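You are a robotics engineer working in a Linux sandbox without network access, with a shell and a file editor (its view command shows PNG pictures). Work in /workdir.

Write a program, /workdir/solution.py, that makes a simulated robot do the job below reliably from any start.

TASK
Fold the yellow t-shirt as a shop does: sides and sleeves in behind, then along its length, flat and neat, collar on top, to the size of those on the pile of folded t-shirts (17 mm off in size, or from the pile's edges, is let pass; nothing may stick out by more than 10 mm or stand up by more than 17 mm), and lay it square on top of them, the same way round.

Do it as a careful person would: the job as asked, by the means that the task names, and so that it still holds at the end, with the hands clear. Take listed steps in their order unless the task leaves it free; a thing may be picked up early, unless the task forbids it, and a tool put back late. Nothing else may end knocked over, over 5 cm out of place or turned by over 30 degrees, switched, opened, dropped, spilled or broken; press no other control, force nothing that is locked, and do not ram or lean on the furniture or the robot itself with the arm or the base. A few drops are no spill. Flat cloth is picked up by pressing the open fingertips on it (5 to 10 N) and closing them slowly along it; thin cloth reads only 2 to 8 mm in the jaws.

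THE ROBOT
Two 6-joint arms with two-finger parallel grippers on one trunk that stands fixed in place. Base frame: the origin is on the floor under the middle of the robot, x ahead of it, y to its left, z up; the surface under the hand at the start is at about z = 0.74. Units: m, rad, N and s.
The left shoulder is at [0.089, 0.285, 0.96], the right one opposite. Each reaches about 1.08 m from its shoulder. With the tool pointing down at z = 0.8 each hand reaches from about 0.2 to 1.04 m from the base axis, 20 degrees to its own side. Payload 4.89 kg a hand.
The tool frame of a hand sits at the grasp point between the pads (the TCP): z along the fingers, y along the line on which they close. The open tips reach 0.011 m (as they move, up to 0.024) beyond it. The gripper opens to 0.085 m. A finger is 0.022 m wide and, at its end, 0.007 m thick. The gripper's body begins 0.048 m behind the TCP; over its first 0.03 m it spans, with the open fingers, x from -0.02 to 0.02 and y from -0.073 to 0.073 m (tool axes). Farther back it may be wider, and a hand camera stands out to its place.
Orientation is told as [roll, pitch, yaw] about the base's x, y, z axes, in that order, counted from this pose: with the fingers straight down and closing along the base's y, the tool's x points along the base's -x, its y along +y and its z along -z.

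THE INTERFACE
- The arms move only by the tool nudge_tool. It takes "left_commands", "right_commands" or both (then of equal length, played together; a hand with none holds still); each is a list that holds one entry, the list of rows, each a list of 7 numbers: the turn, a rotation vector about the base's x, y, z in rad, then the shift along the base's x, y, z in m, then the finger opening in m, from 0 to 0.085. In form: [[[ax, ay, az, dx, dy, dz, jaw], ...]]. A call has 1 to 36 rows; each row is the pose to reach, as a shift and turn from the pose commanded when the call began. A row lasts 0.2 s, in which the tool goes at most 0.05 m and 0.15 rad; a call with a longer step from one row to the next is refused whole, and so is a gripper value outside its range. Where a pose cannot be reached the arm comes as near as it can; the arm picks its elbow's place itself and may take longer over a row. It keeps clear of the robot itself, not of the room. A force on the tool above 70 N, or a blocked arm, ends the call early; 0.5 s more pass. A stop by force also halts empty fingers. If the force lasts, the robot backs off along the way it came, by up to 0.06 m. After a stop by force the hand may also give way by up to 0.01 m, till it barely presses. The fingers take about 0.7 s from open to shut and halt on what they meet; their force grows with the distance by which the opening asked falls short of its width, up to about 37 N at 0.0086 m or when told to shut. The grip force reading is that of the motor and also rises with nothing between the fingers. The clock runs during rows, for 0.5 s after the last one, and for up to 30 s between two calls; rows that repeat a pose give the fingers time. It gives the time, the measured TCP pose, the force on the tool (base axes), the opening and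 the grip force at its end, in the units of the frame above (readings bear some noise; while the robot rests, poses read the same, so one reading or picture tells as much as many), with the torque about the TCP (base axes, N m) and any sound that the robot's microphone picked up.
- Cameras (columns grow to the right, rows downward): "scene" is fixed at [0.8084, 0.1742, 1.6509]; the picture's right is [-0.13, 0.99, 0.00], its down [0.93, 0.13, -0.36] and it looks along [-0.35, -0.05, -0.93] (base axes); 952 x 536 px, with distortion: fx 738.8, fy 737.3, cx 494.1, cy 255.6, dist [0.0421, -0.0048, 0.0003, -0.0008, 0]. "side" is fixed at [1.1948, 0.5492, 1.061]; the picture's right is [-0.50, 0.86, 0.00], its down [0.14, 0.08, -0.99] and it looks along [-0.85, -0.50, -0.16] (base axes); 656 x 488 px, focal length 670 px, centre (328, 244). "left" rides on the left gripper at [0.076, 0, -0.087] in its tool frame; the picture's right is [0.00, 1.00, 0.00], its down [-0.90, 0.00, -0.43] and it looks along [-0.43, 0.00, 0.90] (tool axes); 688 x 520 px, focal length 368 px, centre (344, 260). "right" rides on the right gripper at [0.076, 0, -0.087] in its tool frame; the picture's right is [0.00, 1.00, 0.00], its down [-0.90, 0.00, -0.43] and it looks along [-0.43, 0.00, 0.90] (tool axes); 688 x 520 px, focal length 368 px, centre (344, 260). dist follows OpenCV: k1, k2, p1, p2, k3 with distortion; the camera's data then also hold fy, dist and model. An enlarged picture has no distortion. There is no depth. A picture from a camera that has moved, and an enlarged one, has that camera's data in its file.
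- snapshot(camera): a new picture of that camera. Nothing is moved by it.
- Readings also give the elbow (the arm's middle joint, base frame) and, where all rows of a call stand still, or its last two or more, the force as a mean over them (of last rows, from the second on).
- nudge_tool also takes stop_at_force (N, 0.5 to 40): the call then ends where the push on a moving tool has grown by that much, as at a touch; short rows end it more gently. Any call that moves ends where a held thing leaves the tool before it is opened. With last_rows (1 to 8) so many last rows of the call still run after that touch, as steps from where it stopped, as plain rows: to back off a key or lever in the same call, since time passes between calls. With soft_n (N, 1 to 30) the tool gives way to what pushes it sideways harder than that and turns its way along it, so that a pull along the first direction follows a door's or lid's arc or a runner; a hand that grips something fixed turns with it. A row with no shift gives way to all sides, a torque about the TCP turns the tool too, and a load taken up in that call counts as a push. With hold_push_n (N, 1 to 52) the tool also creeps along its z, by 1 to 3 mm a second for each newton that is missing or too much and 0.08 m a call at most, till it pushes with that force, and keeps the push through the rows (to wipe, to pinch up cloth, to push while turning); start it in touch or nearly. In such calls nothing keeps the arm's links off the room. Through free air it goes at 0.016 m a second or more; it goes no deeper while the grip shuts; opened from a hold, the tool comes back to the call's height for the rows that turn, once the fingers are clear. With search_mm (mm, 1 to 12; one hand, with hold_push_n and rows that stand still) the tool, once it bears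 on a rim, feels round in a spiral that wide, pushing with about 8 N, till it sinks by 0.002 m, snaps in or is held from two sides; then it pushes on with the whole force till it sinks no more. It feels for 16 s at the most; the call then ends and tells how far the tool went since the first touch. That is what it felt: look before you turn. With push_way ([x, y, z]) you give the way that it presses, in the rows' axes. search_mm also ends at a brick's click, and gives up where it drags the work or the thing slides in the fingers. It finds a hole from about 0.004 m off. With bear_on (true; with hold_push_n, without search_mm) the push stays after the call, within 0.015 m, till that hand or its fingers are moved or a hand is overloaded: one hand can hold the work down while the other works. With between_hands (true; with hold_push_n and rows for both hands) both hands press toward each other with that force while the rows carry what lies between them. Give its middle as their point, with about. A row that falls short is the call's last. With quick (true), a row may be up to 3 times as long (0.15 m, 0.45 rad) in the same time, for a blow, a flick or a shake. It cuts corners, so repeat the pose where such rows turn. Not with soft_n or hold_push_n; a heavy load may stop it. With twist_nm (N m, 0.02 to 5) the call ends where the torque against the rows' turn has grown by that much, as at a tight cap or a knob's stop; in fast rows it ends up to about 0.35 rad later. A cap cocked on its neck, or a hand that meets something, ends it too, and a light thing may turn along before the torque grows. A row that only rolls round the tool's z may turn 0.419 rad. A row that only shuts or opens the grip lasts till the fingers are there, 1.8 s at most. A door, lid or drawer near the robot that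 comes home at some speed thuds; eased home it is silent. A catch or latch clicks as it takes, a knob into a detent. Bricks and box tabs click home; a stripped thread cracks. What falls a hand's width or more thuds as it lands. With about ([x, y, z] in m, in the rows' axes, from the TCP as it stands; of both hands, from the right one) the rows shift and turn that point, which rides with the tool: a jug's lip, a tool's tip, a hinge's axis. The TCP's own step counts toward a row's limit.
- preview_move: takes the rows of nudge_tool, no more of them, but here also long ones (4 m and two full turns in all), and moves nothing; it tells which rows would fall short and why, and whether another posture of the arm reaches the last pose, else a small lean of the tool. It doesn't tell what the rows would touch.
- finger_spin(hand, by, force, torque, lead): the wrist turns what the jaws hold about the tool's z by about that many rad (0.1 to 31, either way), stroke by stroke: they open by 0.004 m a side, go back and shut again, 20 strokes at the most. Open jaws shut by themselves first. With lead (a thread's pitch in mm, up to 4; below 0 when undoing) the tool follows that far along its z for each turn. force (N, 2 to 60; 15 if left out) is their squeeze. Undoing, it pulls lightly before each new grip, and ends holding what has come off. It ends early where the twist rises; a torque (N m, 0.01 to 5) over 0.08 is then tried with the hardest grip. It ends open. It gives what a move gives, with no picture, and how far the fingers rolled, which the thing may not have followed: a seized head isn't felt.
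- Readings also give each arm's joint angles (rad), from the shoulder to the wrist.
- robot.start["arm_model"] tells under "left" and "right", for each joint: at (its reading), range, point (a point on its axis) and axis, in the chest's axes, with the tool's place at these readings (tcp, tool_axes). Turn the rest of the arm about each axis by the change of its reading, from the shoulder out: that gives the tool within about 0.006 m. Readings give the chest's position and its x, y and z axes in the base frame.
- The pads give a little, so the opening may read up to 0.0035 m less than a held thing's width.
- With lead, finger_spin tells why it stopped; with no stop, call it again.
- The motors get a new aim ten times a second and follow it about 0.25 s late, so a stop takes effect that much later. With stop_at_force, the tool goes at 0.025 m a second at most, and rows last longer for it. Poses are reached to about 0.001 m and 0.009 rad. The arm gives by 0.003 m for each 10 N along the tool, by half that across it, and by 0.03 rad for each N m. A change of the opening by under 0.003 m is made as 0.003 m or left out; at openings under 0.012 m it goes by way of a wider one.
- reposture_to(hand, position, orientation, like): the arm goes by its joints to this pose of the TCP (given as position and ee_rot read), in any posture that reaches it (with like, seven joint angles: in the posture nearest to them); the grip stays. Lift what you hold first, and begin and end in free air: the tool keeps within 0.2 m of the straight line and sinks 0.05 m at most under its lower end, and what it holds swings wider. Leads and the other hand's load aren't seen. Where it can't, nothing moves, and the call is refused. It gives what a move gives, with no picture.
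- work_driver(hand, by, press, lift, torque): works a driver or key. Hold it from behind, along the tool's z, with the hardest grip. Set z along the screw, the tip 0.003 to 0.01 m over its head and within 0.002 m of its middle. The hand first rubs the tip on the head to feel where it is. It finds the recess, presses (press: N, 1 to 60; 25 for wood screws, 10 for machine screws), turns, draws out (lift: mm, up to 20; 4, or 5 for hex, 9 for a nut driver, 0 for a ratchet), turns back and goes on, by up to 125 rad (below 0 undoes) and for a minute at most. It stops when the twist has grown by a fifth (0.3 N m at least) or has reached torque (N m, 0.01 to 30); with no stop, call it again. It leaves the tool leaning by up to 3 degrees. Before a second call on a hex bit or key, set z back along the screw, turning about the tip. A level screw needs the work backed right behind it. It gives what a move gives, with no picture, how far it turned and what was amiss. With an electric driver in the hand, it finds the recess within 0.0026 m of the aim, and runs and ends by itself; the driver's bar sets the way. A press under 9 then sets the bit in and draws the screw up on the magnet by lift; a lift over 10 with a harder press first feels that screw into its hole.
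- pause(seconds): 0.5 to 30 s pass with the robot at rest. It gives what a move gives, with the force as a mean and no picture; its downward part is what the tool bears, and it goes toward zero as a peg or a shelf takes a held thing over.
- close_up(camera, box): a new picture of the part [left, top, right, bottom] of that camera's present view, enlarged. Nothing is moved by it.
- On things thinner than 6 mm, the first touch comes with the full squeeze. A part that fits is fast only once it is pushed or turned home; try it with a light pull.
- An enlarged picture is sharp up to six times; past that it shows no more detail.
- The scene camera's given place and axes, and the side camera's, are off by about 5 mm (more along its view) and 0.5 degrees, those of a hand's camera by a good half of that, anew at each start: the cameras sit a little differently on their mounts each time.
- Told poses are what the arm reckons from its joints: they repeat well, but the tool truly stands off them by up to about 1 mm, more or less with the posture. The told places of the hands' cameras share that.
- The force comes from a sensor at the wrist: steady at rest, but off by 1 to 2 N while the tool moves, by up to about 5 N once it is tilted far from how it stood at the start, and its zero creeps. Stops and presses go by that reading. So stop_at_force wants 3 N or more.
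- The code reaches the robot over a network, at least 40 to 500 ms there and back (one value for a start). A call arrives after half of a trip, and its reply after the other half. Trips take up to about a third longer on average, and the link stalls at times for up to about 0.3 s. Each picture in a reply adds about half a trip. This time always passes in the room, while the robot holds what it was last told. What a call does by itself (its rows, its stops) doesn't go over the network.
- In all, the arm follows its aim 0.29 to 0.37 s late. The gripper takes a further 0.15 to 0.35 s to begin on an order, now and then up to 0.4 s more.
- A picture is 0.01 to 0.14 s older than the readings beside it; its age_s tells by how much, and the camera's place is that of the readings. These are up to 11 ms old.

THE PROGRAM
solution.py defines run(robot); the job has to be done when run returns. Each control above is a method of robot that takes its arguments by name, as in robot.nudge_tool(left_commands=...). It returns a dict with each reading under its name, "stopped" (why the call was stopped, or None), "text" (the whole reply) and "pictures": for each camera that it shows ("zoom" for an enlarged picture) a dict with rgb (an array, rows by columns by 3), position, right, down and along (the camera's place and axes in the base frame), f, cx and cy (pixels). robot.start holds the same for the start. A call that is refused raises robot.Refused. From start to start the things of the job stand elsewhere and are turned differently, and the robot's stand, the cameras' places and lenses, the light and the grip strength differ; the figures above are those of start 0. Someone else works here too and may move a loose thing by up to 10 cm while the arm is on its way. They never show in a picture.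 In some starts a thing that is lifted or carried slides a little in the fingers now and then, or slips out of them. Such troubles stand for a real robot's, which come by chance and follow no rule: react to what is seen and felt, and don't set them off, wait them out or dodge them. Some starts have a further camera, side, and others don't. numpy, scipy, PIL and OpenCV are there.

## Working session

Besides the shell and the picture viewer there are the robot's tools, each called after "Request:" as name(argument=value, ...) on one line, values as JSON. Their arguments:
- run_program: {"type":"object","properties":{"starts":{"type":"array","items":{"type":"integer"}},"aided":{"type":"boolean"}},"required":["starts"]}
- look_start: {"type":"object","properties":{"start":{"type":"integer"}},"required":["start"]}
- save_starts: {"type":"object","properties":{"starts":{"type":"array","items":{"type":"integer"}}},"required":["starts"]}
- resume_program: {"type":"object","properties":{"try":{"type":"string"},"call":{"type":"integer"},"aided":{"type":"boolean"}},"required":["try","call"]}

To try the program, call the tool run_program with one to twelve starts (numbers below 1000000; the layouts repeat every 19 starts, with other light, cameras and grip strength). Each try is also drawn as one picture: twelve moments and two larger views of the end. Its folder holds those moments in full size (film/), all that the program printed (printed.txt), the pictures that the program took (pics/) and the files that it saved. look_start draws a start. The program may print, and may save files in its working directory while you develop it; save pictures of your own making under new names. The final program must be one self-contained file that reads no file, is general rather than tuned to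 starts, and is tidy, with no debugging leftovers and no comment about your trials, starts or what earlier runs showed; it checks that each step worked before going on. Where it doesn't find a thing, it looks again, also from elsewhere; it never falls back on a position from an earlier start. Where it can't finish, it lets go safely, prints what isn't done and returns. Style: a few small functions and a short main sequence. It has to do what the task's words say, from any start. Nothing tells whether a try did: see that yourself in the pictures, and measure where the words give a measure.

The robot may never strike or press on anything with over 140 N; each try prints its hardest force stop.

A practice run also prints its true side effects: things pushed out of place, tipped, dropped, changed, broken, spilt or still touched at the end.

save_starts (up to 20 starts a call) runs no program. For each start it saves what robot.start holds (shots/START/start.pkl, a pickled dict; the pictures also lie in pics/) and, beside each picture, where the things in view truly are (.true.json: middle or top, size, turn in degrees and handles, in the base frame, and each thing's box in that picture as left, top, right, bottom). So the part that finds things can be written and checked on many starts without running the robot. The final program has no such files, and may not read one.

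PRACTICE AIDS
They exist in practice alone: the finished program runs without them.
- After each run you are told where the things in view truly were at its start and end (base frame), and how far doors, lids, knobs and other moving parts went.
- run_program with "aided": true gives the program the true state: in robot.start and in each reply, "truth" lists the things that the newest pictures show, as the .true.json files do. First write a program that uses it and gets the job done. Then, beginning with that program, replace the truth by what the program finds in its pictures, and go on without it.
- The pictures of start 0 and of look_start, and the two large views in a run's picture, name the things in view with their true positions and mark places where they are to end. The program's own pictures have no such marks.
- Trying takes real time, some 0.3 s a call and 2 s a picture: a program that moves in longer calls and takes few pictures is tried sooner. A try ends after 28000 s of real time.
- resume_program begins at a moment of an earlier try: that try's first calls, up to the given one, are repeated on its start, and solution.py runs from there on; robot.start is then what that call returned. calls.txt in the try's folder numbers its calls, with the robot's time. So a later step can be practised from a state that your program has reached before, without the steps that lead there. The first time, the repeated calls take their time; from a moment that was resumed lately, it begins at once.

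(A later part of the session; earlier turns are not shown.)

```bash
cd /workdir; sed -n 420,860p main.py
```

```text
def mirrored(z, side):
    return z.real + 1j * side * np.imag(z)


def make_pattern():
    rows = []
    for (part, a), (_, b) in zip(HALF_OUTLINE, HALF_OUTLINE[1:]):
        n = round(abs(b - a) / 0.004)
        rows += [(mirrored(a + (k + 0.5) / n * (b - a), side), mirrored(-1j * unit(b - a), side), part, side,
                  {"neck": 2.5, "shoulder": 2.0, "side": 0.6, "hem": 0.6}.get(part, 1.0))
                 for k in range(n) for side in (1, -1)]
    return SimpleNamespace(**dict(zip(("points", "normals", "part", "side", "weight"), map(np.array, zip(*rows)))))


PATTERN = make_pattern()
COLLAR = (np.abs(PATTERN.points.imag) < 0.1) & (PATTERN.part != "hem")


def settle_pattern(patch, neck, up, weight=PATTERN.weight):
    """Draws the pattern onto the outline; gives its place and how well each of its points is met."""
    for slack in (0.015, 0.01, 0.007, 0.005, 0.004, 0.004, 0.006):
        points, normals = neck + up * PATTERN.points, up * PATTERN.normals
        distance, nearest = patch.tree.query(space(points))
        met = np.exp(-(distance / slack) ** 2 / 2) * (dot(normals, patch.normals[nearest]) > 0.85)
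        slopes = np.c_[normals.real, normals.imag, dot(1j * (points - neck), normals)]
        weighted = slopes.T * met * weight
        dx, dy, turn = np.linalg.solve(weighted @ slopes + np.diag([0.1, 0.1, 0.002]),
                                       weighted @ dot(patch.points[nearest] - points, normals))
        neck, up = neck + dx + 1j * dy, up * np.exp(1j * turn)
    return neck, up, met


def fit_pattern(patch):
    """The place of the flat pattern that explains most of a shirt's outline."""
    points, normals, guesses = patch.points[::4], patch.normals[::4], []
    for up in np.exp(1j * np.radians(np.arange(0, 360, 3))):
        i, j = np.nonzero(dot(normals[:, None], up * PATTERN.normals) > 0.95)
        chest = points[i] - up * (PATTERN.points[j] + 0.15) - patch.centre
        votes = gaussian_filter(np.histogram2d(chest.real, chest.imag, 100, [[-0.25, 0.25]] * 2, weights=PATTERN.weight[j])[0], 1)
        row, column = np.unravel_index(votes.argmax(), votes.shape)
        guesses.append((votes.max(), patch.centre + 0.005 * complex(row - 49.5, column - 49.5) + 0.15 * up, up))
    peaks = [g for k, g in enumerate(guesses) if g[0] >= max(guesses[k - 1][0], guesses[(k + 1) % len(guesses)][0])]
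    fits = [settle_pattern(patch, neck, up) for _, neck, up in sorted(peaks, key=lambda g: -g[0])[:12]]
    return max(fits, key=lambda fit: fit[2] @ PATTERN.weight)


def fit_collar(patch, neck, up):
    """The collar near a given place: where it is, its direction, and how well the outline follows it on its worse side."""
    neck, up, met = settle_pattern(patch, neck, up, PATTERN.weight * COLLAR)
    return SimpleNamespace(place=neck, up=up, match=min(met[COLLAR & (PATTERN.side == side)].mean() for side in (1, -1)))


def stitching(view, grid, patch):
    """How clearly a line of stitches runs beside each point of the outline."""
    light = np.log(1 + view[..., :2].sum(2).astype(np.float32))
    places = patch.points[:, None] - np.arange(0.001, 0.024, 0.001) * patch.normals[:, None]
    rows, columns = (((places - grid[0, 0]) / (end - grid[0, 0])).real.astype(np.float32) for end in (grid[1, 0], grid[0, 1]))
    band = cv2.remap(light, columns, rows, cv2.INTER_LINEAR)
    valley = np.minimum(np.minimum(band[:, :-6], band[:, 6:]) - band[:, 3:-3], 0.12)
    return gaussian_filter1d(maximum_filter1d(valley, 3, axis=1), 8, axis=0, mode="wrap").max(1)


class Shirt:
    """The yellow shirt in a view from above; one that was seen before is followed from where it lay."""

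    def __init__(self, view, grid, patch, before=None):
        self.patch, self.points, self.normals, self.centre = patch, patch.points, patch.normals, patch.centre
        self.neck, self.up, self.met = settle_pattern(patch, before.neck, before.up) if before else fit_pattern(patch)
        self.match, self.collar = self.met @ PATTERN.weight, fit_collar(patch, self.neck, self.up)
        self.hem_corners = {side: self.points[dot(self.points, self.up * (-1 + 0.8j * side)).argmax()] for side in (1, -1)}
        self.stitched, self.face_up = stitching(view, grid, patch), find_print(view, grid, patch) is not None

    def unevenness(self):
        """How far the shirt is from lying flat and straight; up to 1 it is fit to be folded."""
        spine, hem = self.collar.place - sum(self.hem_corners.values()) / 2, self.hem_corners[1] - self.hem_corners[-1]
        outline = (self.points - self.collar.place) / unit(spine)
        waists = [np.ptp(np.r_[0, outline.imag[np.abs(outline.real + down) < 0.004]]) for down in (0.25, 0.33)]
        return max((1 - self.collar.match) / 0.6, self.dent(1) / 0.018, self.dent(-1) / 0.018, (0.14 - self.patch.area) / 0.01, (0.3 - abs(hem)) / 0.045,
                   abs(abs(spine) - 0.418) / 0.02, np.abs(np.subtract(waists, 0.303)).max() / 0.022,
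                   np.abs(np.angle([self.collar.up / spine, hem / (1j * spine)])).max() / 0.12)

    def dent(self, side):
        """How far the collar's tip on one side falls short of its place, as it does where the shoulder is turned over."""
        outline = (self.points - self.neck) / self.up
        return -np.where(np.abs(outline.imag - 0.06 * side) < 0.03, outline.real, -1).max()

    def place(self, local, side=1):
        return self.neck + self.up * mirrored(local, side)

    def edge_near(self, place):
        return self.points[np.abs(self.points - place).argmin()]

    def corners(self):
        """The outline's corners as (place, outward normal, merit); sharp and hemmed ones count most."""
        bulge = dot(2 * self.points - np.roll(self.points, 25) - np.roll(self.points, -25), self.normals)
        merit = bulge + np.minimum(0.13, 1.6 * maximum_filter1d(self.stitched, 41, mode="wrap"))
        found = (bulge > 0.008) & (bulge == maximum_filter1d(bulge, 41, mode="wrap"))
        return list(zip(self.points[found], self.normals[found], merit[found]))


class Box:
    """The box round something folded; its own places count up (real) and sideways (imaginary) from its centre."""

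    def __init__(self, patch, up):
        for slack in (0.6, 0.4, 0.3):
            slants = [np.angle(patch.normals / (up * edge)) for edge in (1j, -1j, -1)]
            facing = [np.abs(slant) < max(slack, np.sort(np.abs(slant))[20]) for slant in slants]
            up = up * np.exp(1j * np.dot([0.4, 0.4, 0.2], [slant[chosen].mean() for slant, chosen in zip(slants, facing)]))
        points = patch.points / up
        left, right, bottom = np.median(points.imag[facing[0]]), np.median(points.imag[facing[1]]), np.median(points.real[facing[2]])
        self.up, top = up, points.real.max()
        self.centre = self.up * complex(top + bottom, left + right) / 2
        self.length, self.width, self.patch = top - bottom, left - right, patch
        self.outline = (patch.points - self.centre) / self.up

    def place(self, local):
        return self.centre + self.up * local

    def distance(self, places):
        local = (places - self.centre) / self.up
        return np.hypot(np.maximum(0, np.abs(local.real) - self.length / 2), np.maximum(0, np.abs(local.imag) - self.width / 2))

    def edge_toward(self, direction, start=0j):
        """Where a ray from one of its own places leaves the outline."""
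        seen = (self.outline - start) / direction
        return self.patch.points[np.where(np.abs(seen.imag) < 0.004, seen.real, -1).argmax()]

    def sticks_out(self):
        """How far anything stands out from the run of the sides or of the lower end."""
        steps = []
        for way, half in ((1j, self.length / 2), (-1j, self.length / 2), (-1, self.width / 2)):
            seen = self.outline / way
            edge = seen.real[(seen.real > 0) & (np.abs(seen.imag) < 0.75 * half)]
            steps.append(seen.real.max() - np.percentile(np.r_[edge, 0], 35))
        return max(steps)


class Bundle(Box):
    """The folded shirt in a view from above; its collar is at the end that lies farthest from the print."""

    def __init__(self, view, grid, patch):
        printed = find_print(view, grid, patch)
        self.face_up = printed is not None
        super().__init__(patch, min(patch.axis * 1j ** np.arange(4), key=lambda up: dot(printed - patch.centre, up)) if self.face_up else patch.axis)

    def shows_collar(self):
        """Whether the upper end of the outline has the collar's two tips, about level, and the notch between them."""
        left, notch, right = (self.length / 2 - np.where(np.abs(self.outline.imag - across) < reach, self.outline.real, -1).max()
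                              for across, reach in ((0.055, 0.03), (0, 0.005), (-0.055, 0.03)))
        return max(left, right) < 0.022 and 0.004 < notch < 0.04


# ---------------------------------------------------------------- looking about

SHADED_RIM = 0.006  # the rounded rim of a folded shirt is too dark to show its colour


def rest_pose(arms, hand):
    """A pose beside the table from which the hand is out of the way."""
    table = arms.table
    choices = [pose(BASE[hand] + 0.42 * np.exp(1j * a), 0.32, a, jaw=AJAR) for a in SIDE[hand] * np.arange(-0.6, 0.7, 0.1)]
    wall = [TABLE_DEPTH - (table.local(plane(posture(hand, q)[2])).imag + RADII).max() for q in choices]
    return choices[max(k for k, room in enumerate(wall) if room >= min(0.06, max(wall)))]


def detours(start, goals, rest):
    """Ways for both hands from start to goals, from plain ones to ever more devious ones."""
    yield {h: [start[h], goals[h]] for h in HANDS}
    for h in HANDS:
        yield {h: [start[h], goals[h]], OTHER[h]: [start[OTHER[h]], start[OTHER[h]], goals[OTHER[h]]]}
    yield {h: [start[h], rest[h], goals[h]] for h in HANDS}
    chance = np.random.default_rng(0)
    for _ in range(150):
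        way = {}
        for h in HANDS:
            aside = [moved(q, 0.08 * (unit(plane(q) - plane(ends[OTHER[h]])) + complex(*chance.normal(size=2))), chance.uniform(0, 0.12))
                     for q, ends in ((start[h], start), (goals[h], goals))]
            way[h] = [aside[0], (*aside, rest[h])[chance.integers(3)], aside[1], goals[h]]
        yield way


def free_way(arms, goals, height=0.2):
    """The room on a good way of empty hands to poses, and that way; a hand that has no goal goes to rest."""
    rest = {h: rest_pose(arms, h) for h in HANDS}
    goals = {**rest, **goals}
    raised = {h: moved(arms.aim[h], rise=max(0.0, min(height, goals[h][2]) - arms.aim[h][2])) for h in HANDS}
    narrow = {h: moved(goals[h], jaw=min(goals[h][6], max(AJAR, raised[h][6]))) for h in HANDS}
    enough = min(0.035, clearance(arms.pose, arms.table), arms.room({h: [goals[h]] for h in HANDS}, goals)) - 0.005
    best, doubts = (-np.inf, None), 0
    for way in detours(raised, narrow, rest):
        room = arms.room(way)
        if enough < room < 0.04 and not arms.can_follow(way):
            room, doubts = 0.005, doubts + 1
        elif room > enough:
            return room, joined(way, {h: [goals[h]] for h in HANDS})
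        best = max(best, (room, joined(way, {h: [goals[h]] for h in HANDS})), key=lambda tried: tried[0])
        if doubts > 5:
            break
    return best


def travel(arms, goals, height=0.2):
    try:
        arms.move(free_way(arms, goals, height)[1])
    except Setback:
        arms.move(free_way(arms, goals, height)[1])


def can_do(arms, paths):
    """Whether the hands can get to the paths, follow them and get away from their ends."""
    (room, way), (room_after, _) = (free_way(arms, {h: moved(p[k], rise=0.11) for h, p in paths.items()}) for k in (0, -1))
    return min(room, room_after) > SCANT_ROOM - 0.002 and arms.can_follow(joined(way, {h: [*p, moved(p[-1], rise=0.06)] for h, p in paths.items()}))


def nearest_hand(place):
    return min(HANDS, key=lambda h: abs(place - BASE[h]))


def survey(arms, leans):
    """Pictures from above the free end of the table, looking along it."""
    table, pictures = arms.table, []
    for lean in leans:
        travel(arms, {"right": pose(table.place(0.22 + 0.28j), 0.40, np.angle(table.along), lean * table.along, OPEN)})
        pictures.append(arms.picture("right"))
    return pictures


def look_down_on(arms, place, aside=0.0):
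    """A picture of a place, from as nearly above it as the nearer hand can get."""
    hand = nearest_hand(place)
    leans, turns = np.array(list(product(np.arange(-0.19, 0.9, 0.02), (0, 0.3, -0.3, 0.6, -0.6)))).T
    ways, tips = unit(place - BASE[hand]) * np.exp(1j * turns), (0.076 - 0.1115j + 0.46j * np.exp(0.19j)) * np.exp(1j * leans)
    poses = pose(place + (tips.real + 1j * aside) * ways, tips.imag, np.angle(ways), leans * ways, OPEN)
    room = clearances({hand: poses, OTHER[hand]: np.tile(rest_pose(arms, OTHER[hand]), (len(poses), 1))}, arms.table)
    stretch = np.maximum(0, posture(hand, poses)[0] - ARM_SPAN + 0.02)
    travel(arms, {hand: poses[np.argmin(leans + np.abs(turns) + 100 * (np.maximum(0, 0.035 - room) + stretch))]})
    return arms.picture(hand)


def look_back(arms):
    """A picture of the table's near end, for which the right hand swings its fingers toward the robot."""
    arms.play(timed(arms.aim, {"right": [arms.aim["right"] + pose(-0.09 + 0j, 0.016, 0.0, -0.35 + 0j)]}))
    return arms.picture("right")


def see_yellow(arms, height):
    """The view, its grid and the yellow patch in it; a small patch is looked at from above it."""
    grid = arms.table.place(np.add.outer(np.arange(1.0, -0.1, -0.001), 1j * np.arange(-0.08, 0.72, 0.001)))
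    for leans in ((-0.35, 0.2), (-0.6, 0.0, 0.55)):
        pictures = survey(arms, leans)
        patch = largest_patch(is_yellow(top_view(pictures, grid, height)), grid)
        if patch and patch.area > 0.01:
            if patch.area < 0.06:
                pictures.append(look_down_on(arms, patch.centre))
            view = top_view(pictures, grid, height)
            return view, grid, largest_patch(is_yellow(view), grid)
    raise Unable("the yellow t-shirt is not to be seen")


def see_shirt(arms, before=None):
    return Shirt(*see_yellow(arms, 0.003), before)


def see_bundle(arms):
    return Bundle(*see_yellow(arms, 0.018))


def find_pile(arms):
    """Roughly where the pile is, with the tints of its top and of the bare table."""
    grid = arms.table.place(np.add.outer(np.arange(0.1, 1.2, 0.004), 1j * np.arange(0.02, 0.68, 0.004)))
    in_reach = np.minimum(*(np.abs(grid - BASE[h]) for h in HANDS)) < 1.08
    for lean in (0.55, 0.3, 0.75, 0.0):
        view = top_view(survey(arms, [lean]), grid, 0.03)
        tint, seen = tints(view), view.any(2) & in_reach
        bare = median(tint[seen])
        coloured = seen & (np.abs(tint - bare) > 0.25) & ~is_yellow(view)
        patch = largest_patch(cv2.morphologyEx(coloured.astype(np.uint8), cv2.MORPH_OPEN, np.ones((7, 7))), grid)
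        if patch and patch.area > 0.02:
            return patch.centre, median(tint[patch.filled]), bare
    raise Unable("the pile is not to be seen")


def see_pile(arms):
    """The box round the pile's top shirt, its collar up, and the height at which two views of its top agree."""
    centre, colour, bare = find_pile(arms)
    pictures = [look_down_on(arms, centre, aside) for aside in (-0.05, 0.05)]
    grid = centre + np.add.outer(np.arange(-0.22, 0.22, 0.001), 1j * np.arange(-0.22, 0.22, 0.001))
    middle = grid[150:-150, 150:-150]
    height = min(np.arange(0.01, 0.13, 0.002),
                 key=lambda h: np.abs(np.subtract(*(tints(top_view([p], middle, h)) for p in pictures))).mean())
    view = top_view(pictures, grid, height - 0.002)
    alike, light = np.abs(tints(view) - colour) < 0.5 * abs(bare - colour), view.sum(2)
    patch = alike.any() and largest_patch(alike & (light > 0.55 * np.median(light[alike])), grid)
    if not patch or patch.area < 0.02:
        raise Setback("the pile is not where it was")
    notch = {up: np.abs(patch.points - patch.centre - up * dot(patch.points - patch.centre, up).max()).min() for up in (patch.axis, -patch.axis)}
    pile = Box(patch, max(notch, key=notch.get))
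    pile.length, pile.width, pile.height = pile.length + 2 * SHADED_RIM, pile.width + 2 * SHADED_RIM, height
    return pile


# ---------------------------------------------------------------- gripping

def fingertip_shortfall(opening):
    return FINGERTIP - np.interp(opening, [0, 0.02, 0.04, 0.06, 0.085], [0.0245, 0.0247, 0.023, 0.0193, 0.011])


def strain(hand, places, easy):
    """A cost that grows as places get hard to reach."""
    distance = np.abs(places - BASE[hand])
    return (np.maximum(0, distance - easy) / 0.12) ** 2 + 400 * np.maximum(0, distance - 1.01) + 30 * np.maximum(0, 0.27 - distance)


def ranked(arms, options):
    """Of options (cost, paths, ...), those that seem to have room, with their full costs and the cheapest first."""
    rest = {h: [rest_pose(arms, h)] for h in HANDS}
    paths = [{**rest, **option[1]} for option in options]
    stages = [{h: np.reshape([p[h][round(t * (len(p[h]) - 1))] for p in paths], (-1, 7)) for h in HANDS} for t in (1, 0, 0.7, 0.35)]
    room = rooms(stages, arms.table)
    kept = np.flatnonzero(room > SCANT_ROOM)
    if not len(kept):
        return []
    costs = 250 * np.maximum(0, AMPLE_ROOM - room[kept]) + [options[k][0] for k in kept]
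    effort = sum(np.max([strain(h, plane(stage[h][kept]), 0.7) + 0.05 * np.abs(posture(h, stage[h][kept])[1]) for stage in stages], 0) for h in HANDS)
    return [(costs[i], *options[kept[i]][1:]) for i in np.argsort(costs + effort)]


def easiest(arms, options):
    """The easiest of the options that can be carried out, if any; a hand without a path rests."""
    rest = {h: rest_pose(arms, h) for h in HANDS}
    for option in ranked(arms, options)[:40]:
        above = {h: moved(p[0], rise=0.11) for h, p in option[1].items()}
        if arms.room({h: p + [moved(p[-1], rise=0.09)] for h, p in option[1].items()}, {**rest, **above}) > SCANT_ROOM and can_do(arms, option[1]):
            return option
    return None


def edge_grips(hand, edge, outward, bite, tilt=0j, gap=0.009, slant=0.05):
    """Poses with one open finger just outside an edge of the cloth and one, a little higher, pressing on it.

    Far out the hand leans along its pads, for which it may have to turn a little against the edge.
    """
    opening = bite + gap
    for twist in (0, 0.25, -0.25, 0.5, -0.5):
        closing = outward * np.exp(1j * twist)
        place = edge - (bite - opening / 2) * closing
        pads = 1j * closing * np.sign(dot(1j * closing, place - BASE[hand]))
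        q = within_reach(hand, pose(place, 0.0, np.angle(pads), pads * dot(tilt, pads) - slant * closing, opening), pads)[0]
        if length(q[4:6]) < 0.7 and posture(hand, q)[0] <= ARM_SPAN:
            q[2] = 0.009 * abs(tool_frames(q)[1][0, 2, 0]) + (slant - 0.05) * opening / 2 - fingertip_shortfall(opening) - 0.0005
            grips = [np.r_[q[:3], yaw_of(hand, place, ahead), q[4:]] for ahead in (pads, -pads)]
            return sorted(grips, key=lambda grip: abs(posture(hand, grip)[1][0]))
    return []


def closing_rows(grip, outward):
    """Poses that shut the fingers along the cloth, the inner finger staying where it is."""
    closing = 1j * np.exp(1j * grip[3])
    inward = -closing * np.sign(dot(closing, outward))
    return [moved(grip, inward * (grip[6] - w) / 2, fingertip_shortfall(grip[6]) - fingertip_shortfall(w), w)
            for w in np.r_[np.linspace(grip[6], 0.013, 5)[1:], 0, 0]]


def scooping_rows(hand, edge, outward, ahead, bite):
    """Poses that shut the fingers on a thick edge, the outer one scraping the table, the inner one standing on the cloth."""
    rows = []
    for opening in np.r_[np.linspace(bite + 0.012, 0.013, 6), 0.0105, 0.009]:
        tilt = np.arcsin(0.008 / (opening + 0.007))
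        closing, fingers = space(-outward * np.cos(tilt), np.sin(tilt)), space(-outward * np.sin(tilt), -np.cos(tilt))
        tip = space(edge - bite * outward, 0.006) + fingertip_shortfall(opening) * fingers - opening / 2 * closing
        rows.append(pose(plane(tip), tip[2], yaw_of(hand, edge, ahead), -tilt * outward, opening * (opening > 0.012)))
    pads = ahead * np.sign(dot(ahead, edge - BASE[hand]))
    lean = length(within_reach(hand, rows, pads) - rows).max()
    return [q + pose(0j, 0.009 * np.sin(lean), 0.0, lean * pads) for q in rows]


def pinch(arms, grips, closing):
    """Presses the open fingertips on the cloth, shuts them and makes sure that they hold it."""
    travel(arms, {h: moved(q, rise=0.11) for h, q in grips.items()})
    arms.move({h: [moved(q, rise=0.008), q] for h, q in grips.items()}, speed=[0.035, 0.005])
    arms.play(closing)
    if not all(arms.holds(h) for h in grips):
        raise Setback("a pinch came up empty")


def let_go(arms, away):
    """Opens the hands and draws them off the cloth."""
    arms.play({h: [moved(arms.pose[h], rise=0.01 * abs(tool_frames(arms.pose[h])[1][0, 2, 1]), jaw=AJAR)] for h in away})
    ways = [{h: [moved(arms.aim[h], part * shift, 0.008), moved(arms.aim[h], 1.2 * part * shift, 0.09) * [1, 1, 1, 1, lean, lean, 1]]
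             for h, shift in away.items()} for part in (1, 0.5, 0, -0.5) for lean in (1, 0.5, 0)]
    arms.move(max(ways, key=lambda way: min(SCANT_ROOM, arms.room(way))), speed=[0.02, 0.04])


def put_down(arms):
    """Lowers whatever the hands may hold over the table and lets it go."""
    shut = [h for h in HANDS if arms.pose[h][6] < 0.01]
    high = [h for h in shut if arms.pose[h][2] > 0.1 and arms.holds(h)]
    if high:
        middle = np.mean([arms.table.local(plane(arms.pose[h])) for h in high])
        shift = arms.table.place(complex(*np.clip([middle.real, middle.imag], 0.15, 0.35))) - arms.table.place(middle)
        with suppress(Setback):
            arms.move({h: [moved(arms.aim[h], shift), moved(arms.aim[h], shift, 0.06 - arms.aim[h][2])] for h in high})
    if shut:
        with suppress(Setback):
            let_go(arms, {h: 0j for h in shut})


@contextmanager
def recovering(arms):
    """Ends a step that meets a setback with the cloth put down."""
    try:
        yield
    except Setback as setback:
        print("Setback:", setback)
        put_down(arms)


def resting(hand, place, pads, level, opening):
    """The pose in which both open fingertips rest on a level, leaning along their pads as far as it takes."""
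    q = within_reach(hand, pose(place, level + 0.02, yaw_of(hand, place, pads), jaw=opening), pads * np.sign(dot(pads, place - BASE[hand])))[0]
    q[2] = level + np.abs(tool_frames(q)[1][0, 2]) @ [0.011, 0.007 + opening / 2, -fingertip_shortfall(opening)]
    return q


def shovel(arms, places, heights, way, opening, speeds):
    """Moves both open fingertips, pointing a given way, through heights over places."""
    options = []
    for hand, lean in product(HANDS, (0.55, 0.8, 0.3)):
        tips = np.add(heights, 0.011 * np.sin(lean) - fingertip_shortfall(opening) * np.cos(lean))
        path = list(pose(places, tips, np.unwrap(yaw_of(hand, places, -way)), lean * way, opening))
        options.append((3 * abs(lean - 0.6) + 20 * length(within_reach(hand, path) - path).max(), {hand: path}))
    plan = easiest(arms, options)
    if not plan:
        raise Setback("a spot to push on is out of reach")
    (hand, path), = plan[1].items()
    travel(arms, {hand: moved(path[0], rise=0.11)})
    arms.move({hand: path}, [0.03, *speeds])
    lift_off(arms, hand)


def plan_press(arms, place, goal, along, level, turn=0.0, opening=0.08):
```

```bash
cd /workdir; sed -n 860,1230p main.py
```

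```text
def plan_press(arms, place, goal, along, level, turn=0.0, opening=0.08):
    """The easiest path, if any, for open fingertips in a row about along a direction to go from a place to a goal and to turn."""
    stations = [(place + t * (goal - place), t * turn) for t in np.linspace(0, 1, 3 + int(abs(turn) / 0.3))]
    options = []
    for hand, twist in product(HANDS, np.arange(8) * np.pi / 4):
        path = [resting(hand, spot, 1j * along * np.exp(1j * (twist + angle)), level, opening) for spot, angle in stations]
        if np.abs(np.diff(np.array(path)[:, 3])).max() < 1:
            options.append((abs(np.sin(twist)) + 3 * length(np.array(path)[:, 4:6]).max(), {hand: path}))
    return easiest(arms, options)


def press(arms, plan, force):
    """Lowers the fingertips to the start of their path, or till they bear on something; gives the hand and the rest of the path."""
    if not plan:
        raise Setback("a spot to press on is out of reach")
    (hand, path), = plan[1].items()
    travel(arms, {hand: moved(path[0], rise=0.06)}, path[0][2] + 0.06)
    arms.move({hand: [moved(path[0], rise=0.025), path[0]]}, [0.02, 0.005], stop_at_force=force)
    return hand, [moved(q, rise=arms.aim[hand][2] - path[0][2]) for q in path[1:]]


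def lift_off(arms, hand):
    """Lifts the open fingertips; the robot may stop them on the way, taking what they rested on for a lost load."""
    with suppress(Setback):
        arms.move({hand: [moved(arms.aim[hand], rise=0.08)]}, 0.02)


def pat(arms, place, along, level):
    """Presses cloth flat with the open fingertips."""
    lift_off(arms, press(arms, plan_press(arms, place, place, along, level, opening=0.05), 5)[0])


def slide(arms, plan, force=4):
    """Slides something flat along under the open fingertips."""
    hand, path = press(arms, plan, 3)
    pushing = dict(hold_push_n=force, push_way=[0, 0, -1])
    if force > 5:
        arms.play({hand: [arms.aim[hand]] * 6}, **pushing)
        path = [moved(q, rise=arms.aim[hand][2] - path[0][2]) for q in path]
    arms.move({hand: path}, 0.025, **pushing)
    lift_off(arms, hand)


# ---------------------------------------------------------------- spreading the shirt out

def lay_choices(table, pile, hold):
    """Costs, ends, directions and lines of the hands for dragging a hanging shirt out flat, the best first."""
    ends = table.place(np.add.outer(np.arange(0.0, 0.6, 0.02), 1j * np.arange(0.05, 0.6, 0.02))).reshape(-1, 1)
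    across = np.exp(1j * np.radians(np.arange(15, 166, 5)))
    if hold.body is None:
        across, forward = np.r_[across, across], np.r_[1j * across, -1j * across]
    else:
        forward = 1j * across * np.sign(dot(1j * hold.across, hold.body))
    cost = (np.angle(across / hold.across) / 1.5) ** 2 + (np.angle(across / 1j) / 1.2) ** 4 + 0 * ends.real
    for h in HANDS:
        end = ends + SIDE[h] * hold.half * across
        begin = end - (hold.drop + 0.05) * forward
        cost += strain(h, end, 0.88) + 0.5 * strain(h, begin, 0.8) + 2 * strain(h, end - hold.drop * forward, 0.82)
        cost += (np.maximum(0, np.maximum(table.local(begin).imag, table.local(end).imag) - 0.54 + 0.15 * hold.splay) / 0.03) ** 2
        cost += (np.maximum(0, 0.27 - begin.real) / 0.03) ** 2
        cost += 2 * hold.splay * (np.clip(np.abs(end + 0.14 * forward - BASE[h]) - 0.88, 0, 0.15) / 0.05) ** 2
        for spot in hold.next_grips:
            cost += np.minimum(1.5, strain(h, ends + spot.real * forward + SIDE[h] * spot.imag * across, 0.86))
    free = table.local(pile.patch.points).real.min() - 0.01
    for corner, side in product(hold.footprint, (1, -1)):
        spot = table.local(ends + forward * mirrored(corner, side))
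        for margin in (spot.real, spot.imag, TABLE_DEPTH - 0.1 - spot.imag, free - spot.real):
            cost += (np.maximum(0, 0.04 - margin) / 0.025) ** 2
    i, j = np.unravel_index(np.argsort(cost, axis=None)[:1200], cost.shape)
    return cost[i, j], ends[i, 0], forward[j], across[j]


def lay_paths(plan, grips, half):
    """Paths that lift the gripped cloth, and that drag it out along the table."""
    lift, drag, forward, across = {}, {}, plan.forward, plan.turned
    middle, begin = np.mean([plane(q) for q in grips.values()]), plan.end - (plan.drop + 0.05) * forward
    for h, q in grips.items():
        yaw = q[3] + np.angle(across / plan.across)
        if plan.splay:
            yaw += np.angle((np.exp(1j * yaw) / forward) ** 2) / 2
        finish, tilt = plan.end + SIDE[h] * half * across, -SIDE[h] * plan.tilt * across
        top = pose(begin + SIDE[h] * half * across, plan.drop + 0.04, yaw, -SIDE[h] * max(plan.tilt, 0.7 * plan.splay) * across)
        lift[h] = [moved(q, rise=0.05, jaw=0)]
        for t in (0.25, 0.5, 0.75, 1):
            place = middle + t * (begin - middle) + SIDE[h] * half * plan.across * (across / plan.across) ** t
            lift[h].append(lift[h][0] + t * (top - lift[h][0]))
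            lift[h][-1][..., :3] = space(place, 0.05 + (plan.drop - 0.01) * t ** 0.6)
        splay = plan.splay * SIDE[h] * np.sign(dot(across, 1j * forward))
        trailing = -forward * np.exp(1j * splay)
        drag[h] = [moved(top, 0.02 * forward, -0.04), pose(finish - 0.09 * forward, 0.08, yaw + 0.7 * splay, tilt + 0.3 * trailing),
                   pose(finish, 0.012, yaw + splay, tilt + 0.55 * trailing)]
    return lift, drag


def lay_ways(arms, pile, edge, hold, extra_tilt):
    """Ways that seem to have room for the hands to take their edges (place, outward normal) and lay the shirt out by them."""
    line = edge["left"][0] - edge["right"][0]
    plan = SimpleNamespace(across=unit(line), outwards={h: edge[h][1] for h in HANDS}, **hold)
    plan.body = -sum(plan.outwards.values()) if plan.splay else None
    plan.tilt, plan.near = np.clip(3 * (0.15 - abs(line) / 2), 0, 0.25) + extra_tilt, min(plan.half, abs(line) / 2)
    options = [dict(zip(HANDS, grips)) for grips in product(*(edge_grips(h, *edge[h], plan.bite, -SIDE[h] * plan.tilt * plan.across) for h in HANDS))]
    options = [grips for grips in options if clearance(grips, arms.table) > SCANT_ROOM]
    costs, *choices = lay_choices(arms.table, pile, plan) if options else [None]
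    for plan.grips in options:
        plan.end, plan.forward, plan.turned = choices
        lift, drag = lay_paths(plan, plan.grips, plan.near)[0], lay_paths(plan, plan.grips, plan.half)[1]
        room = rooms([{h: (lift[h] + drag[h])[k] for h in HANDS} for k in (-1, 4, 2, -2)], arms.table)
        for k in np.flatnonzero(room > AMPLE_ROOM)[:150:11]:
            plan.end, plan.forward, plan.turned = (choice[k] for choice in choices)
            yield SimpleNamespace(cost=costs[k] + 5 * extra_tilt + sum(strain(h, edge[h][0], 0.88) for h in HANDS), **vars(plan))


def plan_lay(arms, pile, edges, hold):
    """The cheapest safe way, if any, to lay the shirt out by two edges."""
    plans = [plan for pair, tilt in product((edges, edges[::-1]), (0.0, 0.3)) for plan in lay_ways(arms, pile, dict(zip(HANDS, pair)), hold, tilt)]
    for plan in sorted(plans, key=lambda plan: plan.cost):
        (lift, drag), (_, taut_drag) = (lay_paths(plan, plan.grips, half) for half in (plan.near, plan.half))
        ways = [{h: [plan.grips[h], *lift[h], *path[h]] for h in HANDS} for path in (drag, taut_drag)]
        if all(arms.room(way, plan.grips) > AMPLE_ROOM - 0.004 for way in ways) and can_do(arms, ways[0]):
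            return plan
    return None


def lay_out(arms, plan):
    """Takes the shirt in both hands, pulls it taut and drags it out flat."""
    def half_apart():
        return abs(plane(arms.pose["left"]) - plane(arms.pose["right"])) / 2

    pinch(arms, plan.grips, {h: closing_rows(plan.grips[h], plan.outwards[h]) for h in HANDS})
    held = dict(arms.pose)
    arms.move(lay_paths(plan, held, min(plan.half, half_apart()))[0])
    half = half_apart()
    if plan.half > half + 0.003:
        taut = arms.move({h: path[-1:] for h, path in lay_paths(plan, held, plan.half)[0].items()}, stop_at_force=3)
        half = half_apart() - 0.008 * taut
    drag = lay_paths(plan, held, half)[1]
    arms.move(drag)
    let_go(arms, {h: -0.035 * unit(plane(drag[h][-1][4:6])) for h in HANDS})


def by_shoulders(shirt, half):
    """A hold on the shoulders, as far out as they lie flat, for a lay that turns the shirt over."""
    line, out, edges = np.array([z for _, z in HALF_OUTLINE[3:8]]), np.arange(half, 0.135, -0.005), []
    for side in (1, -1):
        spots = shirt.place(np.interp(out, line.imag, line.real) + 1j * out, side)
        misses = [max(0.011, abs(shirt.edge_near(spot) - spot)) for spot in spots]
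        edges.append((shirt.edge_near(spots[np.argmin(misses)]), shirt.up * np.exp(0.53j * side)))
    return edges, dict(half=half + 0.005, drop=0.35, bite=0.028, splay=0.53,
                       footprint=[z + 0.085 for z in (0.05j, CUFF_TOP, HEM_CORNER)] + [-0.375 + 0.08j] * int(shirt.face_up),
                       next_grips=[0.05 + 0.07j, -0.33 + 0.07j] if shirt.face_up else [])


def by_corners(shirt, skip):
    """A hold on two good corners that lie far apart."""
    pairs = sorted(combinations(shirt.corners(), 2), key=lambda ab: -abs(ab[0][0] - ab[1][0]) - ab[0][2] - ab[1][2])
    edges = [corner[:2] for corner in pairs[skip % len(pairs)]]
    return edges, dict(half=0.24, drop=0.34, bite=0.026, splay=0.0, footprint=[0.24j, -0.33 + 0.12j], next_grips=[])


def turn_shoulder_out(arms, shirt):
    """Flips a shoulder that lies turned over back out; gives the shirt as it then lies."""
    for level in (0.005, 0.003):
        side = max((1, -1), key=shirt.dent)
        if shirt.face_up or shirt.patch.area < 0.125 or not 0.018 < shirt.dent(side) < 0.06:
            break
        edge, outward = shirt.edge_near(shirt.place(-0.04 + 0.075j, side)), shirt.up * np.exp(0.3j * side)
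        shovel(arms, edge + outward * np.array([-0.065, -0.02, 0.03]), [level, level, 0.03], outward, 0.05, [0.015, 0.015])
        shirt = see_shirt(arms)
    return shirt


def better_place(arms, pile, shirt, edges, hold):
    """The cost, place and turn that would make the shirt easiest to take by a hold."""
    options = []
    for goal, turn in product(arms.table.place(np.array([0.22 + 0.22j, 0.26 + 0.28j])), np.radians(np.arange(-150, 181, 30))):
        spin = np.exp(1j * turn)
        outline = arms.table.local(goal + (shirt.points - shirt.centre) * spin)
        plan = plan_lay(arms, pile, [(goal + (edge - shirt.centre) * spin, outward * spin) for edge, outward in edges], hold)
        if plan and min(outline.real.min(), outline.imag.min()) > -0.03:
            options.append((plan.cost + 10 + 3 * abs(turn), goal, turn))
    return min(options, key=lambda option: option[0], default=(np.inf, None, None))


def spread(arms, pile):
    """Lays the shirt out again and again till it lies flat on its face."""
    stuck = misses = 0
    for _ in range(16):
        with recovering(arms):
            shirt = turn_shoulder_out(arms, see_shirt(arms))
            if not shirt.face_up and shirt.unevenness() < 2.5:
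                if shirt.unevenness() < 1 + 0.15 * misses:
                    return shirt
                misses += 1
            if shirt.match > 145 and stuck < 2:
                edges, hold = by_shoulders(shirt, (0.175, 0.16, 0.19)[misses % 3])
            else:
                edges, hold = by_corners(shirt, stuck // 2)
            plan = plan_lay(arms, pile, edges, hold)
            cost, stuck = plan.cost if plan else np.inf, stuck + 1
            movable = cost > 15 and shirt.patch.area < 0.08 or not plan and stuck > 3
            other, goal, turn = better_place(arms, pile, shirt, edges, hold) if movable else (cost, None, None)
            if other < cost:
                slide(arms, plan_press(arms, shirt.centre, goal, shirt.up, 0.0, turn))
            elif plan:
                lay_out(arms, plan)
                stuck = 0
    raise Unable("the t-shirt does not come to lie flat")


# ---------------------------------------------------------------- folding

# The side creases lie this far inside the pile's width at the shoulders and at the hem; the last fold takes up some length.
SHOULDER_INSET, HEM_INSET, FOLD_ALLOWANCE = 0.002, 0.024, 0.015
SHOULDER_SPOT = -0.016 + 0.074j
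EASY, HOPELESS = 4, 14  # costs of a fold


def across_crease(place, crease, square):
    """Where a place lands when it is folded over a crease that runs square to a direction."""
    return place - 2 * dot(place - crease, square) * square


def fold_path(held, edge, outward, goal, landing, arch, lean):
    """The arc on which a held edge is turned onto its goal, the fingers leaning back to the crease, and their way off it."""
    square = unit(edge - goal)
    radius = dot(plane(held) - (edge + goal) / 2, square)
    path = []
    for t in np.linspace(0, 1, 9)[1:]:
        step = moved(held, -radius * (1 - np.cos(np.pi * t)) * square, arch * radius * np.sin(np.pi * t) + landing * t ** 0.5, 0.0)
        turn = 2 * t * np.angle(square / outward)
        step[3] += turn
        step[4:6] += space(lean * t * outward * np.exp(1j * turn))[:2]
        path.append(step)
    return path + [moved(path[-1], -0.0175 * square ** 2 / outward, 0.008)]


def fold_options(edges, landing, arch, bite, leans, spin=1, offset=0j):
    """Options for folding one or two edges (place, outward normal, goal) over, after towing each place z to spin * z + offset."""
    def ways(hand, edge, outward, goal, inward):
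        for tilt in (0, 0.25, 0.45, 0.65):
            for grip in edge_grips(hand, edge, outward, bite, tilt * inward):
                shut = closing_rows(grip, outward)[-1]
                towed = pose(spin * plane(shut) + offset, shut[2], shut[3] + np.angle(spin), spin * plane(shut[4:6]))
                towing = [moved(q, rise=0.01) for q in (shut, towed) if offset]
                for lean in leans:
                    arc = fold_path(towed, spin * edge + offset, spin * outward, spin * goal + offset, landing, arch, lean)
                    yield 3 * tilt ** 2 + 4 * (0.65 - lean), [grip, *towing, *arc]

    options = []
    for hands in permutations(HANDS, len(edges)):
        held = dict(zip(hands, edges))
        across = unit(held["left"][0] - held["right"][0]) if len(edges) == 2 else None
        twisted = (np.angle((across or 1j) / 1j) / 1.3) ** 4
        for way in product(*(ways(h, *held[h], -SIDE[h] * across if across else unit(BASE[h] - held[h][0])) for h in hands)):
            costs, paths = zip(*way)
            options.append((sum(costs) + twisted, dict(zip(hands, paths)), held))
    return options


def side_folds(edges, *towing):
    return fold_options(edges, 0.016, 0.8, 0.018, (0.65, 0.3, 0.0, -0.3), *towing)


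def length_folds(table, pile, collar, up, shoulders=(SHOULDER_SPOT, np.conj(SHOULDER_SPOT))):
    """Options for folding a strip by its shoulders, to the pile's length; they count from its collar."""
    edges = [(collar + up * z, up, collar + up * across_crease(z, -pile.length - FOLD_ALLOWANCE, 1)) for z in shoulders]
    grips, _, goals = table.local(np.array(edges)).T
    overhang = -min(0, goals.real.min(), goals.imag.min())
    if overhang > 0.065 or grips.imag.min() < 0.005:
        return []
    return [(cost + 50 * overhang, *rest) for cost, *rest in fold_options(edges, 0.025, 0.5, 0.036, (0.65, 0.45, 0.25, 0.05))]


def folding_cost(arms, pile, collar, up, misses=(0j,)):
    """What the length fold of a strip would cost on average, were its collar to miss a place by small amounts."""
    plans = [ranked(arms, length_folds(arms.table, pile, collar + miss * up, up * np.exp(5j * miss.imag))) for miss in misses]
    return np.mean([options[0][0] if options else HOPELESS for options in plans])


def better_shifts(arms, pile, collar, up, shifts):
    """Of shifts (cost, spin, offset) of the shirt, those that make its length easier to fold, the best first."""
    def cost(shift, misses=(0j,)):
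        return shift[0] + folding_cost(arms, pile, shift[1] * collar + shift[2], shift[1] * up, misses)

    staying = folding_cost(arms, pile, collar, up) if easiest(arms, length_folds(arms.table, pile, collar, up)) else HOPELESS + 1.5
    if staying <= EASY:
        return []
    rated = [(cost(shift, 0.01 * np.array([0, 1, -1, 1j, -1j])), *shift[1:]) for shift in sorted(shifts, key=cost)[:14]]
    return [shift[1:] for shift in sorted(rated, key=lambda shift: shift[0]) if shift[0] < staying - 1.5]


def fold(arms, plan):
    if not plan:
        raise Setback("a fold is out of reach")
    _, paths, held = plan
    pinch(arms, {h: path[0] for h, path in paths.items()}, {h: closing_rows(path[0], held[h][1]) for h, path in paths.items()})
    arms.move({h: path[1:-1] for h, path in paths.items()}, speed=0.04)
    let_go(arms, {h: 2 * plane(path[-1] - path[-2]) for h, path in paths.items()})


def loose_edges(shirt, side, crease, square, corner):
    """The cuff and the hem's corner of one side, as far as they still lie beyond the crease, with where they belong."""
    def edge_at(place):
        k = np.abs(shirt.points - place).argmin()
        facing = shirt.normals[np.arange(k - 12, k + 13) % len(shirt.points)].mean()
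        return shirt.points[k], square * np.exp(1j * np.clip(np.angle(facing / square), -0.7, 0.7))

    beyond, down = dot(shirt.points - crease, square), dot(shirt.neck - shirt.points, shirt.up)
    edges = []
    if beyond[down < 0.25].max() > 0.06:
        flat = shirt.place(0.45 * CUFF_TOP + 0.55 * CUFF_BOTTOM, side)
        cuff, outward = edge_at(flat)
        slack = np.clip(0.7 * dot(flat - cuff, square), -0.01, 0.018)
        edges.append((cuff, outward, across_crease(cuff + slack * square, crease, square)))
    tip = np.where(down > 0.33, beyond + 0.3 * down, -1).argmax()
    if beyond[tip] > 0.018:
        edges.append((*edge_at(shirt.points[tip] + 0.02 * shirt.up), across_crease(corner + 0.02 * shirt.up, crease, square)))
    return edges


def plan_side_fold(arms, shirt, pile, edges, side, may_tow):
    """A plan, if any, to fold a side in, and the spin and offset by which it first tows the shirt to a better place."""
    middle, shifts = shirt.collar.place - 0.2 * shirt.up, []
    for distance, slant, twist in product(np.arange(0.03, 0.22, 0.02), (-0.2, 0, 0.3, 0.6), (0, 0.8, -0.8, 1.6, -1.6)):
        spin = np.exp(1j * twist * distance)
        offset = middle + 1j * side * distance * shirt.up * np.exp(1j * side * slant) - spin * middle
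        if may_tow and pile.distance(spin * shirt.points + offset).min() > 0.015:
            shifts.append((3 * distance + 0.3 * abs(twist), spin, offset))
    for spin, offset in better_shifts(arms, pile, shirt.collar.place, shirt.up, shifts) if shifts else []:
        plan = easiest(arms, side_folds(edges, spin, offset))
        if plan:
            return plan, spin, offset
    return easiest(arms, side_folds(edges)) or easiest(arms, side_folds(edges[:1])), 1, 0j


def fold_side(arms, shirt, pile, side, half, hem, first):
    """Folds a side with its sleeve onto the back, half a width from the spine; gives the shirt and its hem's middle."""
    corner = shirt.hem_corners[side]
    for attempt in range(4):
        up = unit(shirt.collar.place - hem)
        crease = shirt.collar.place + up * (-0.026 + 1j * side * half)
        square = 1j * side * unit(crease - hem - 1j * side * up * (pile.width / 2 - HEM_INSET))
        edges = loose_edges(shirt, side, crease + 0.004 * square, square, corner)
        if not edges:
            break
        plan, spin, offset = plan_side_fold(arms, shirt, pile, edges, side, first and not attempt and len(edges) == 2)
        with recovering(arms):
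            fold(arms, plan)
            shirt.neck, shirt.up = spin * shirt.neck + offset, spin * shirt.up
        far_corner, shirt = shirt.hem_corners[-side], see_shirt(arms, shirt)
        if shirt.collar.match < 0.2:
            raise Setback("the t-shirt has shifted")
        if first:
            hem, corner = (shirt.hem_corners[-side] + spin * (z - far_corner) for z in (hem, corner))
    return shirt, hem


def fold_sides(arms, shirt, pile):
    """Folds both sides in to the pile's width, first the one at the table's front; gives the strip that is left."""
    side, half = -np.sign(dot(1j * shirt.up, arms.table.back)), pile.width / 2 - SHOULDER_INSET
    shirt, hem = fold_side(arms, shirt, pile, side, half, sum(shirt.hem_corners.values()) / 2, True)
    outline = (shirt.points - shirt.collar.place) / unit(shirt.collar.place - hem)
    half += np.clip((half - (side * outline.imag)[np.abs(outline.real + 0.15) < 0.05].max()) / 2, -0.008, 0.008)
    shirt, hem = fold_side(arms, shirt, pile, -side, half, hem, False)
    strip = Box(shirt.patch, unit(shirt.collar.place - hem))
    if abs(strip.width - pile.width + 0.004) > 0.02 or strip.sticks_out() > 0.025:
        raise Setback("the sides do not lie folded in")
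    return strip


def fold_or_move(arms, strip, pile, choosy):
```

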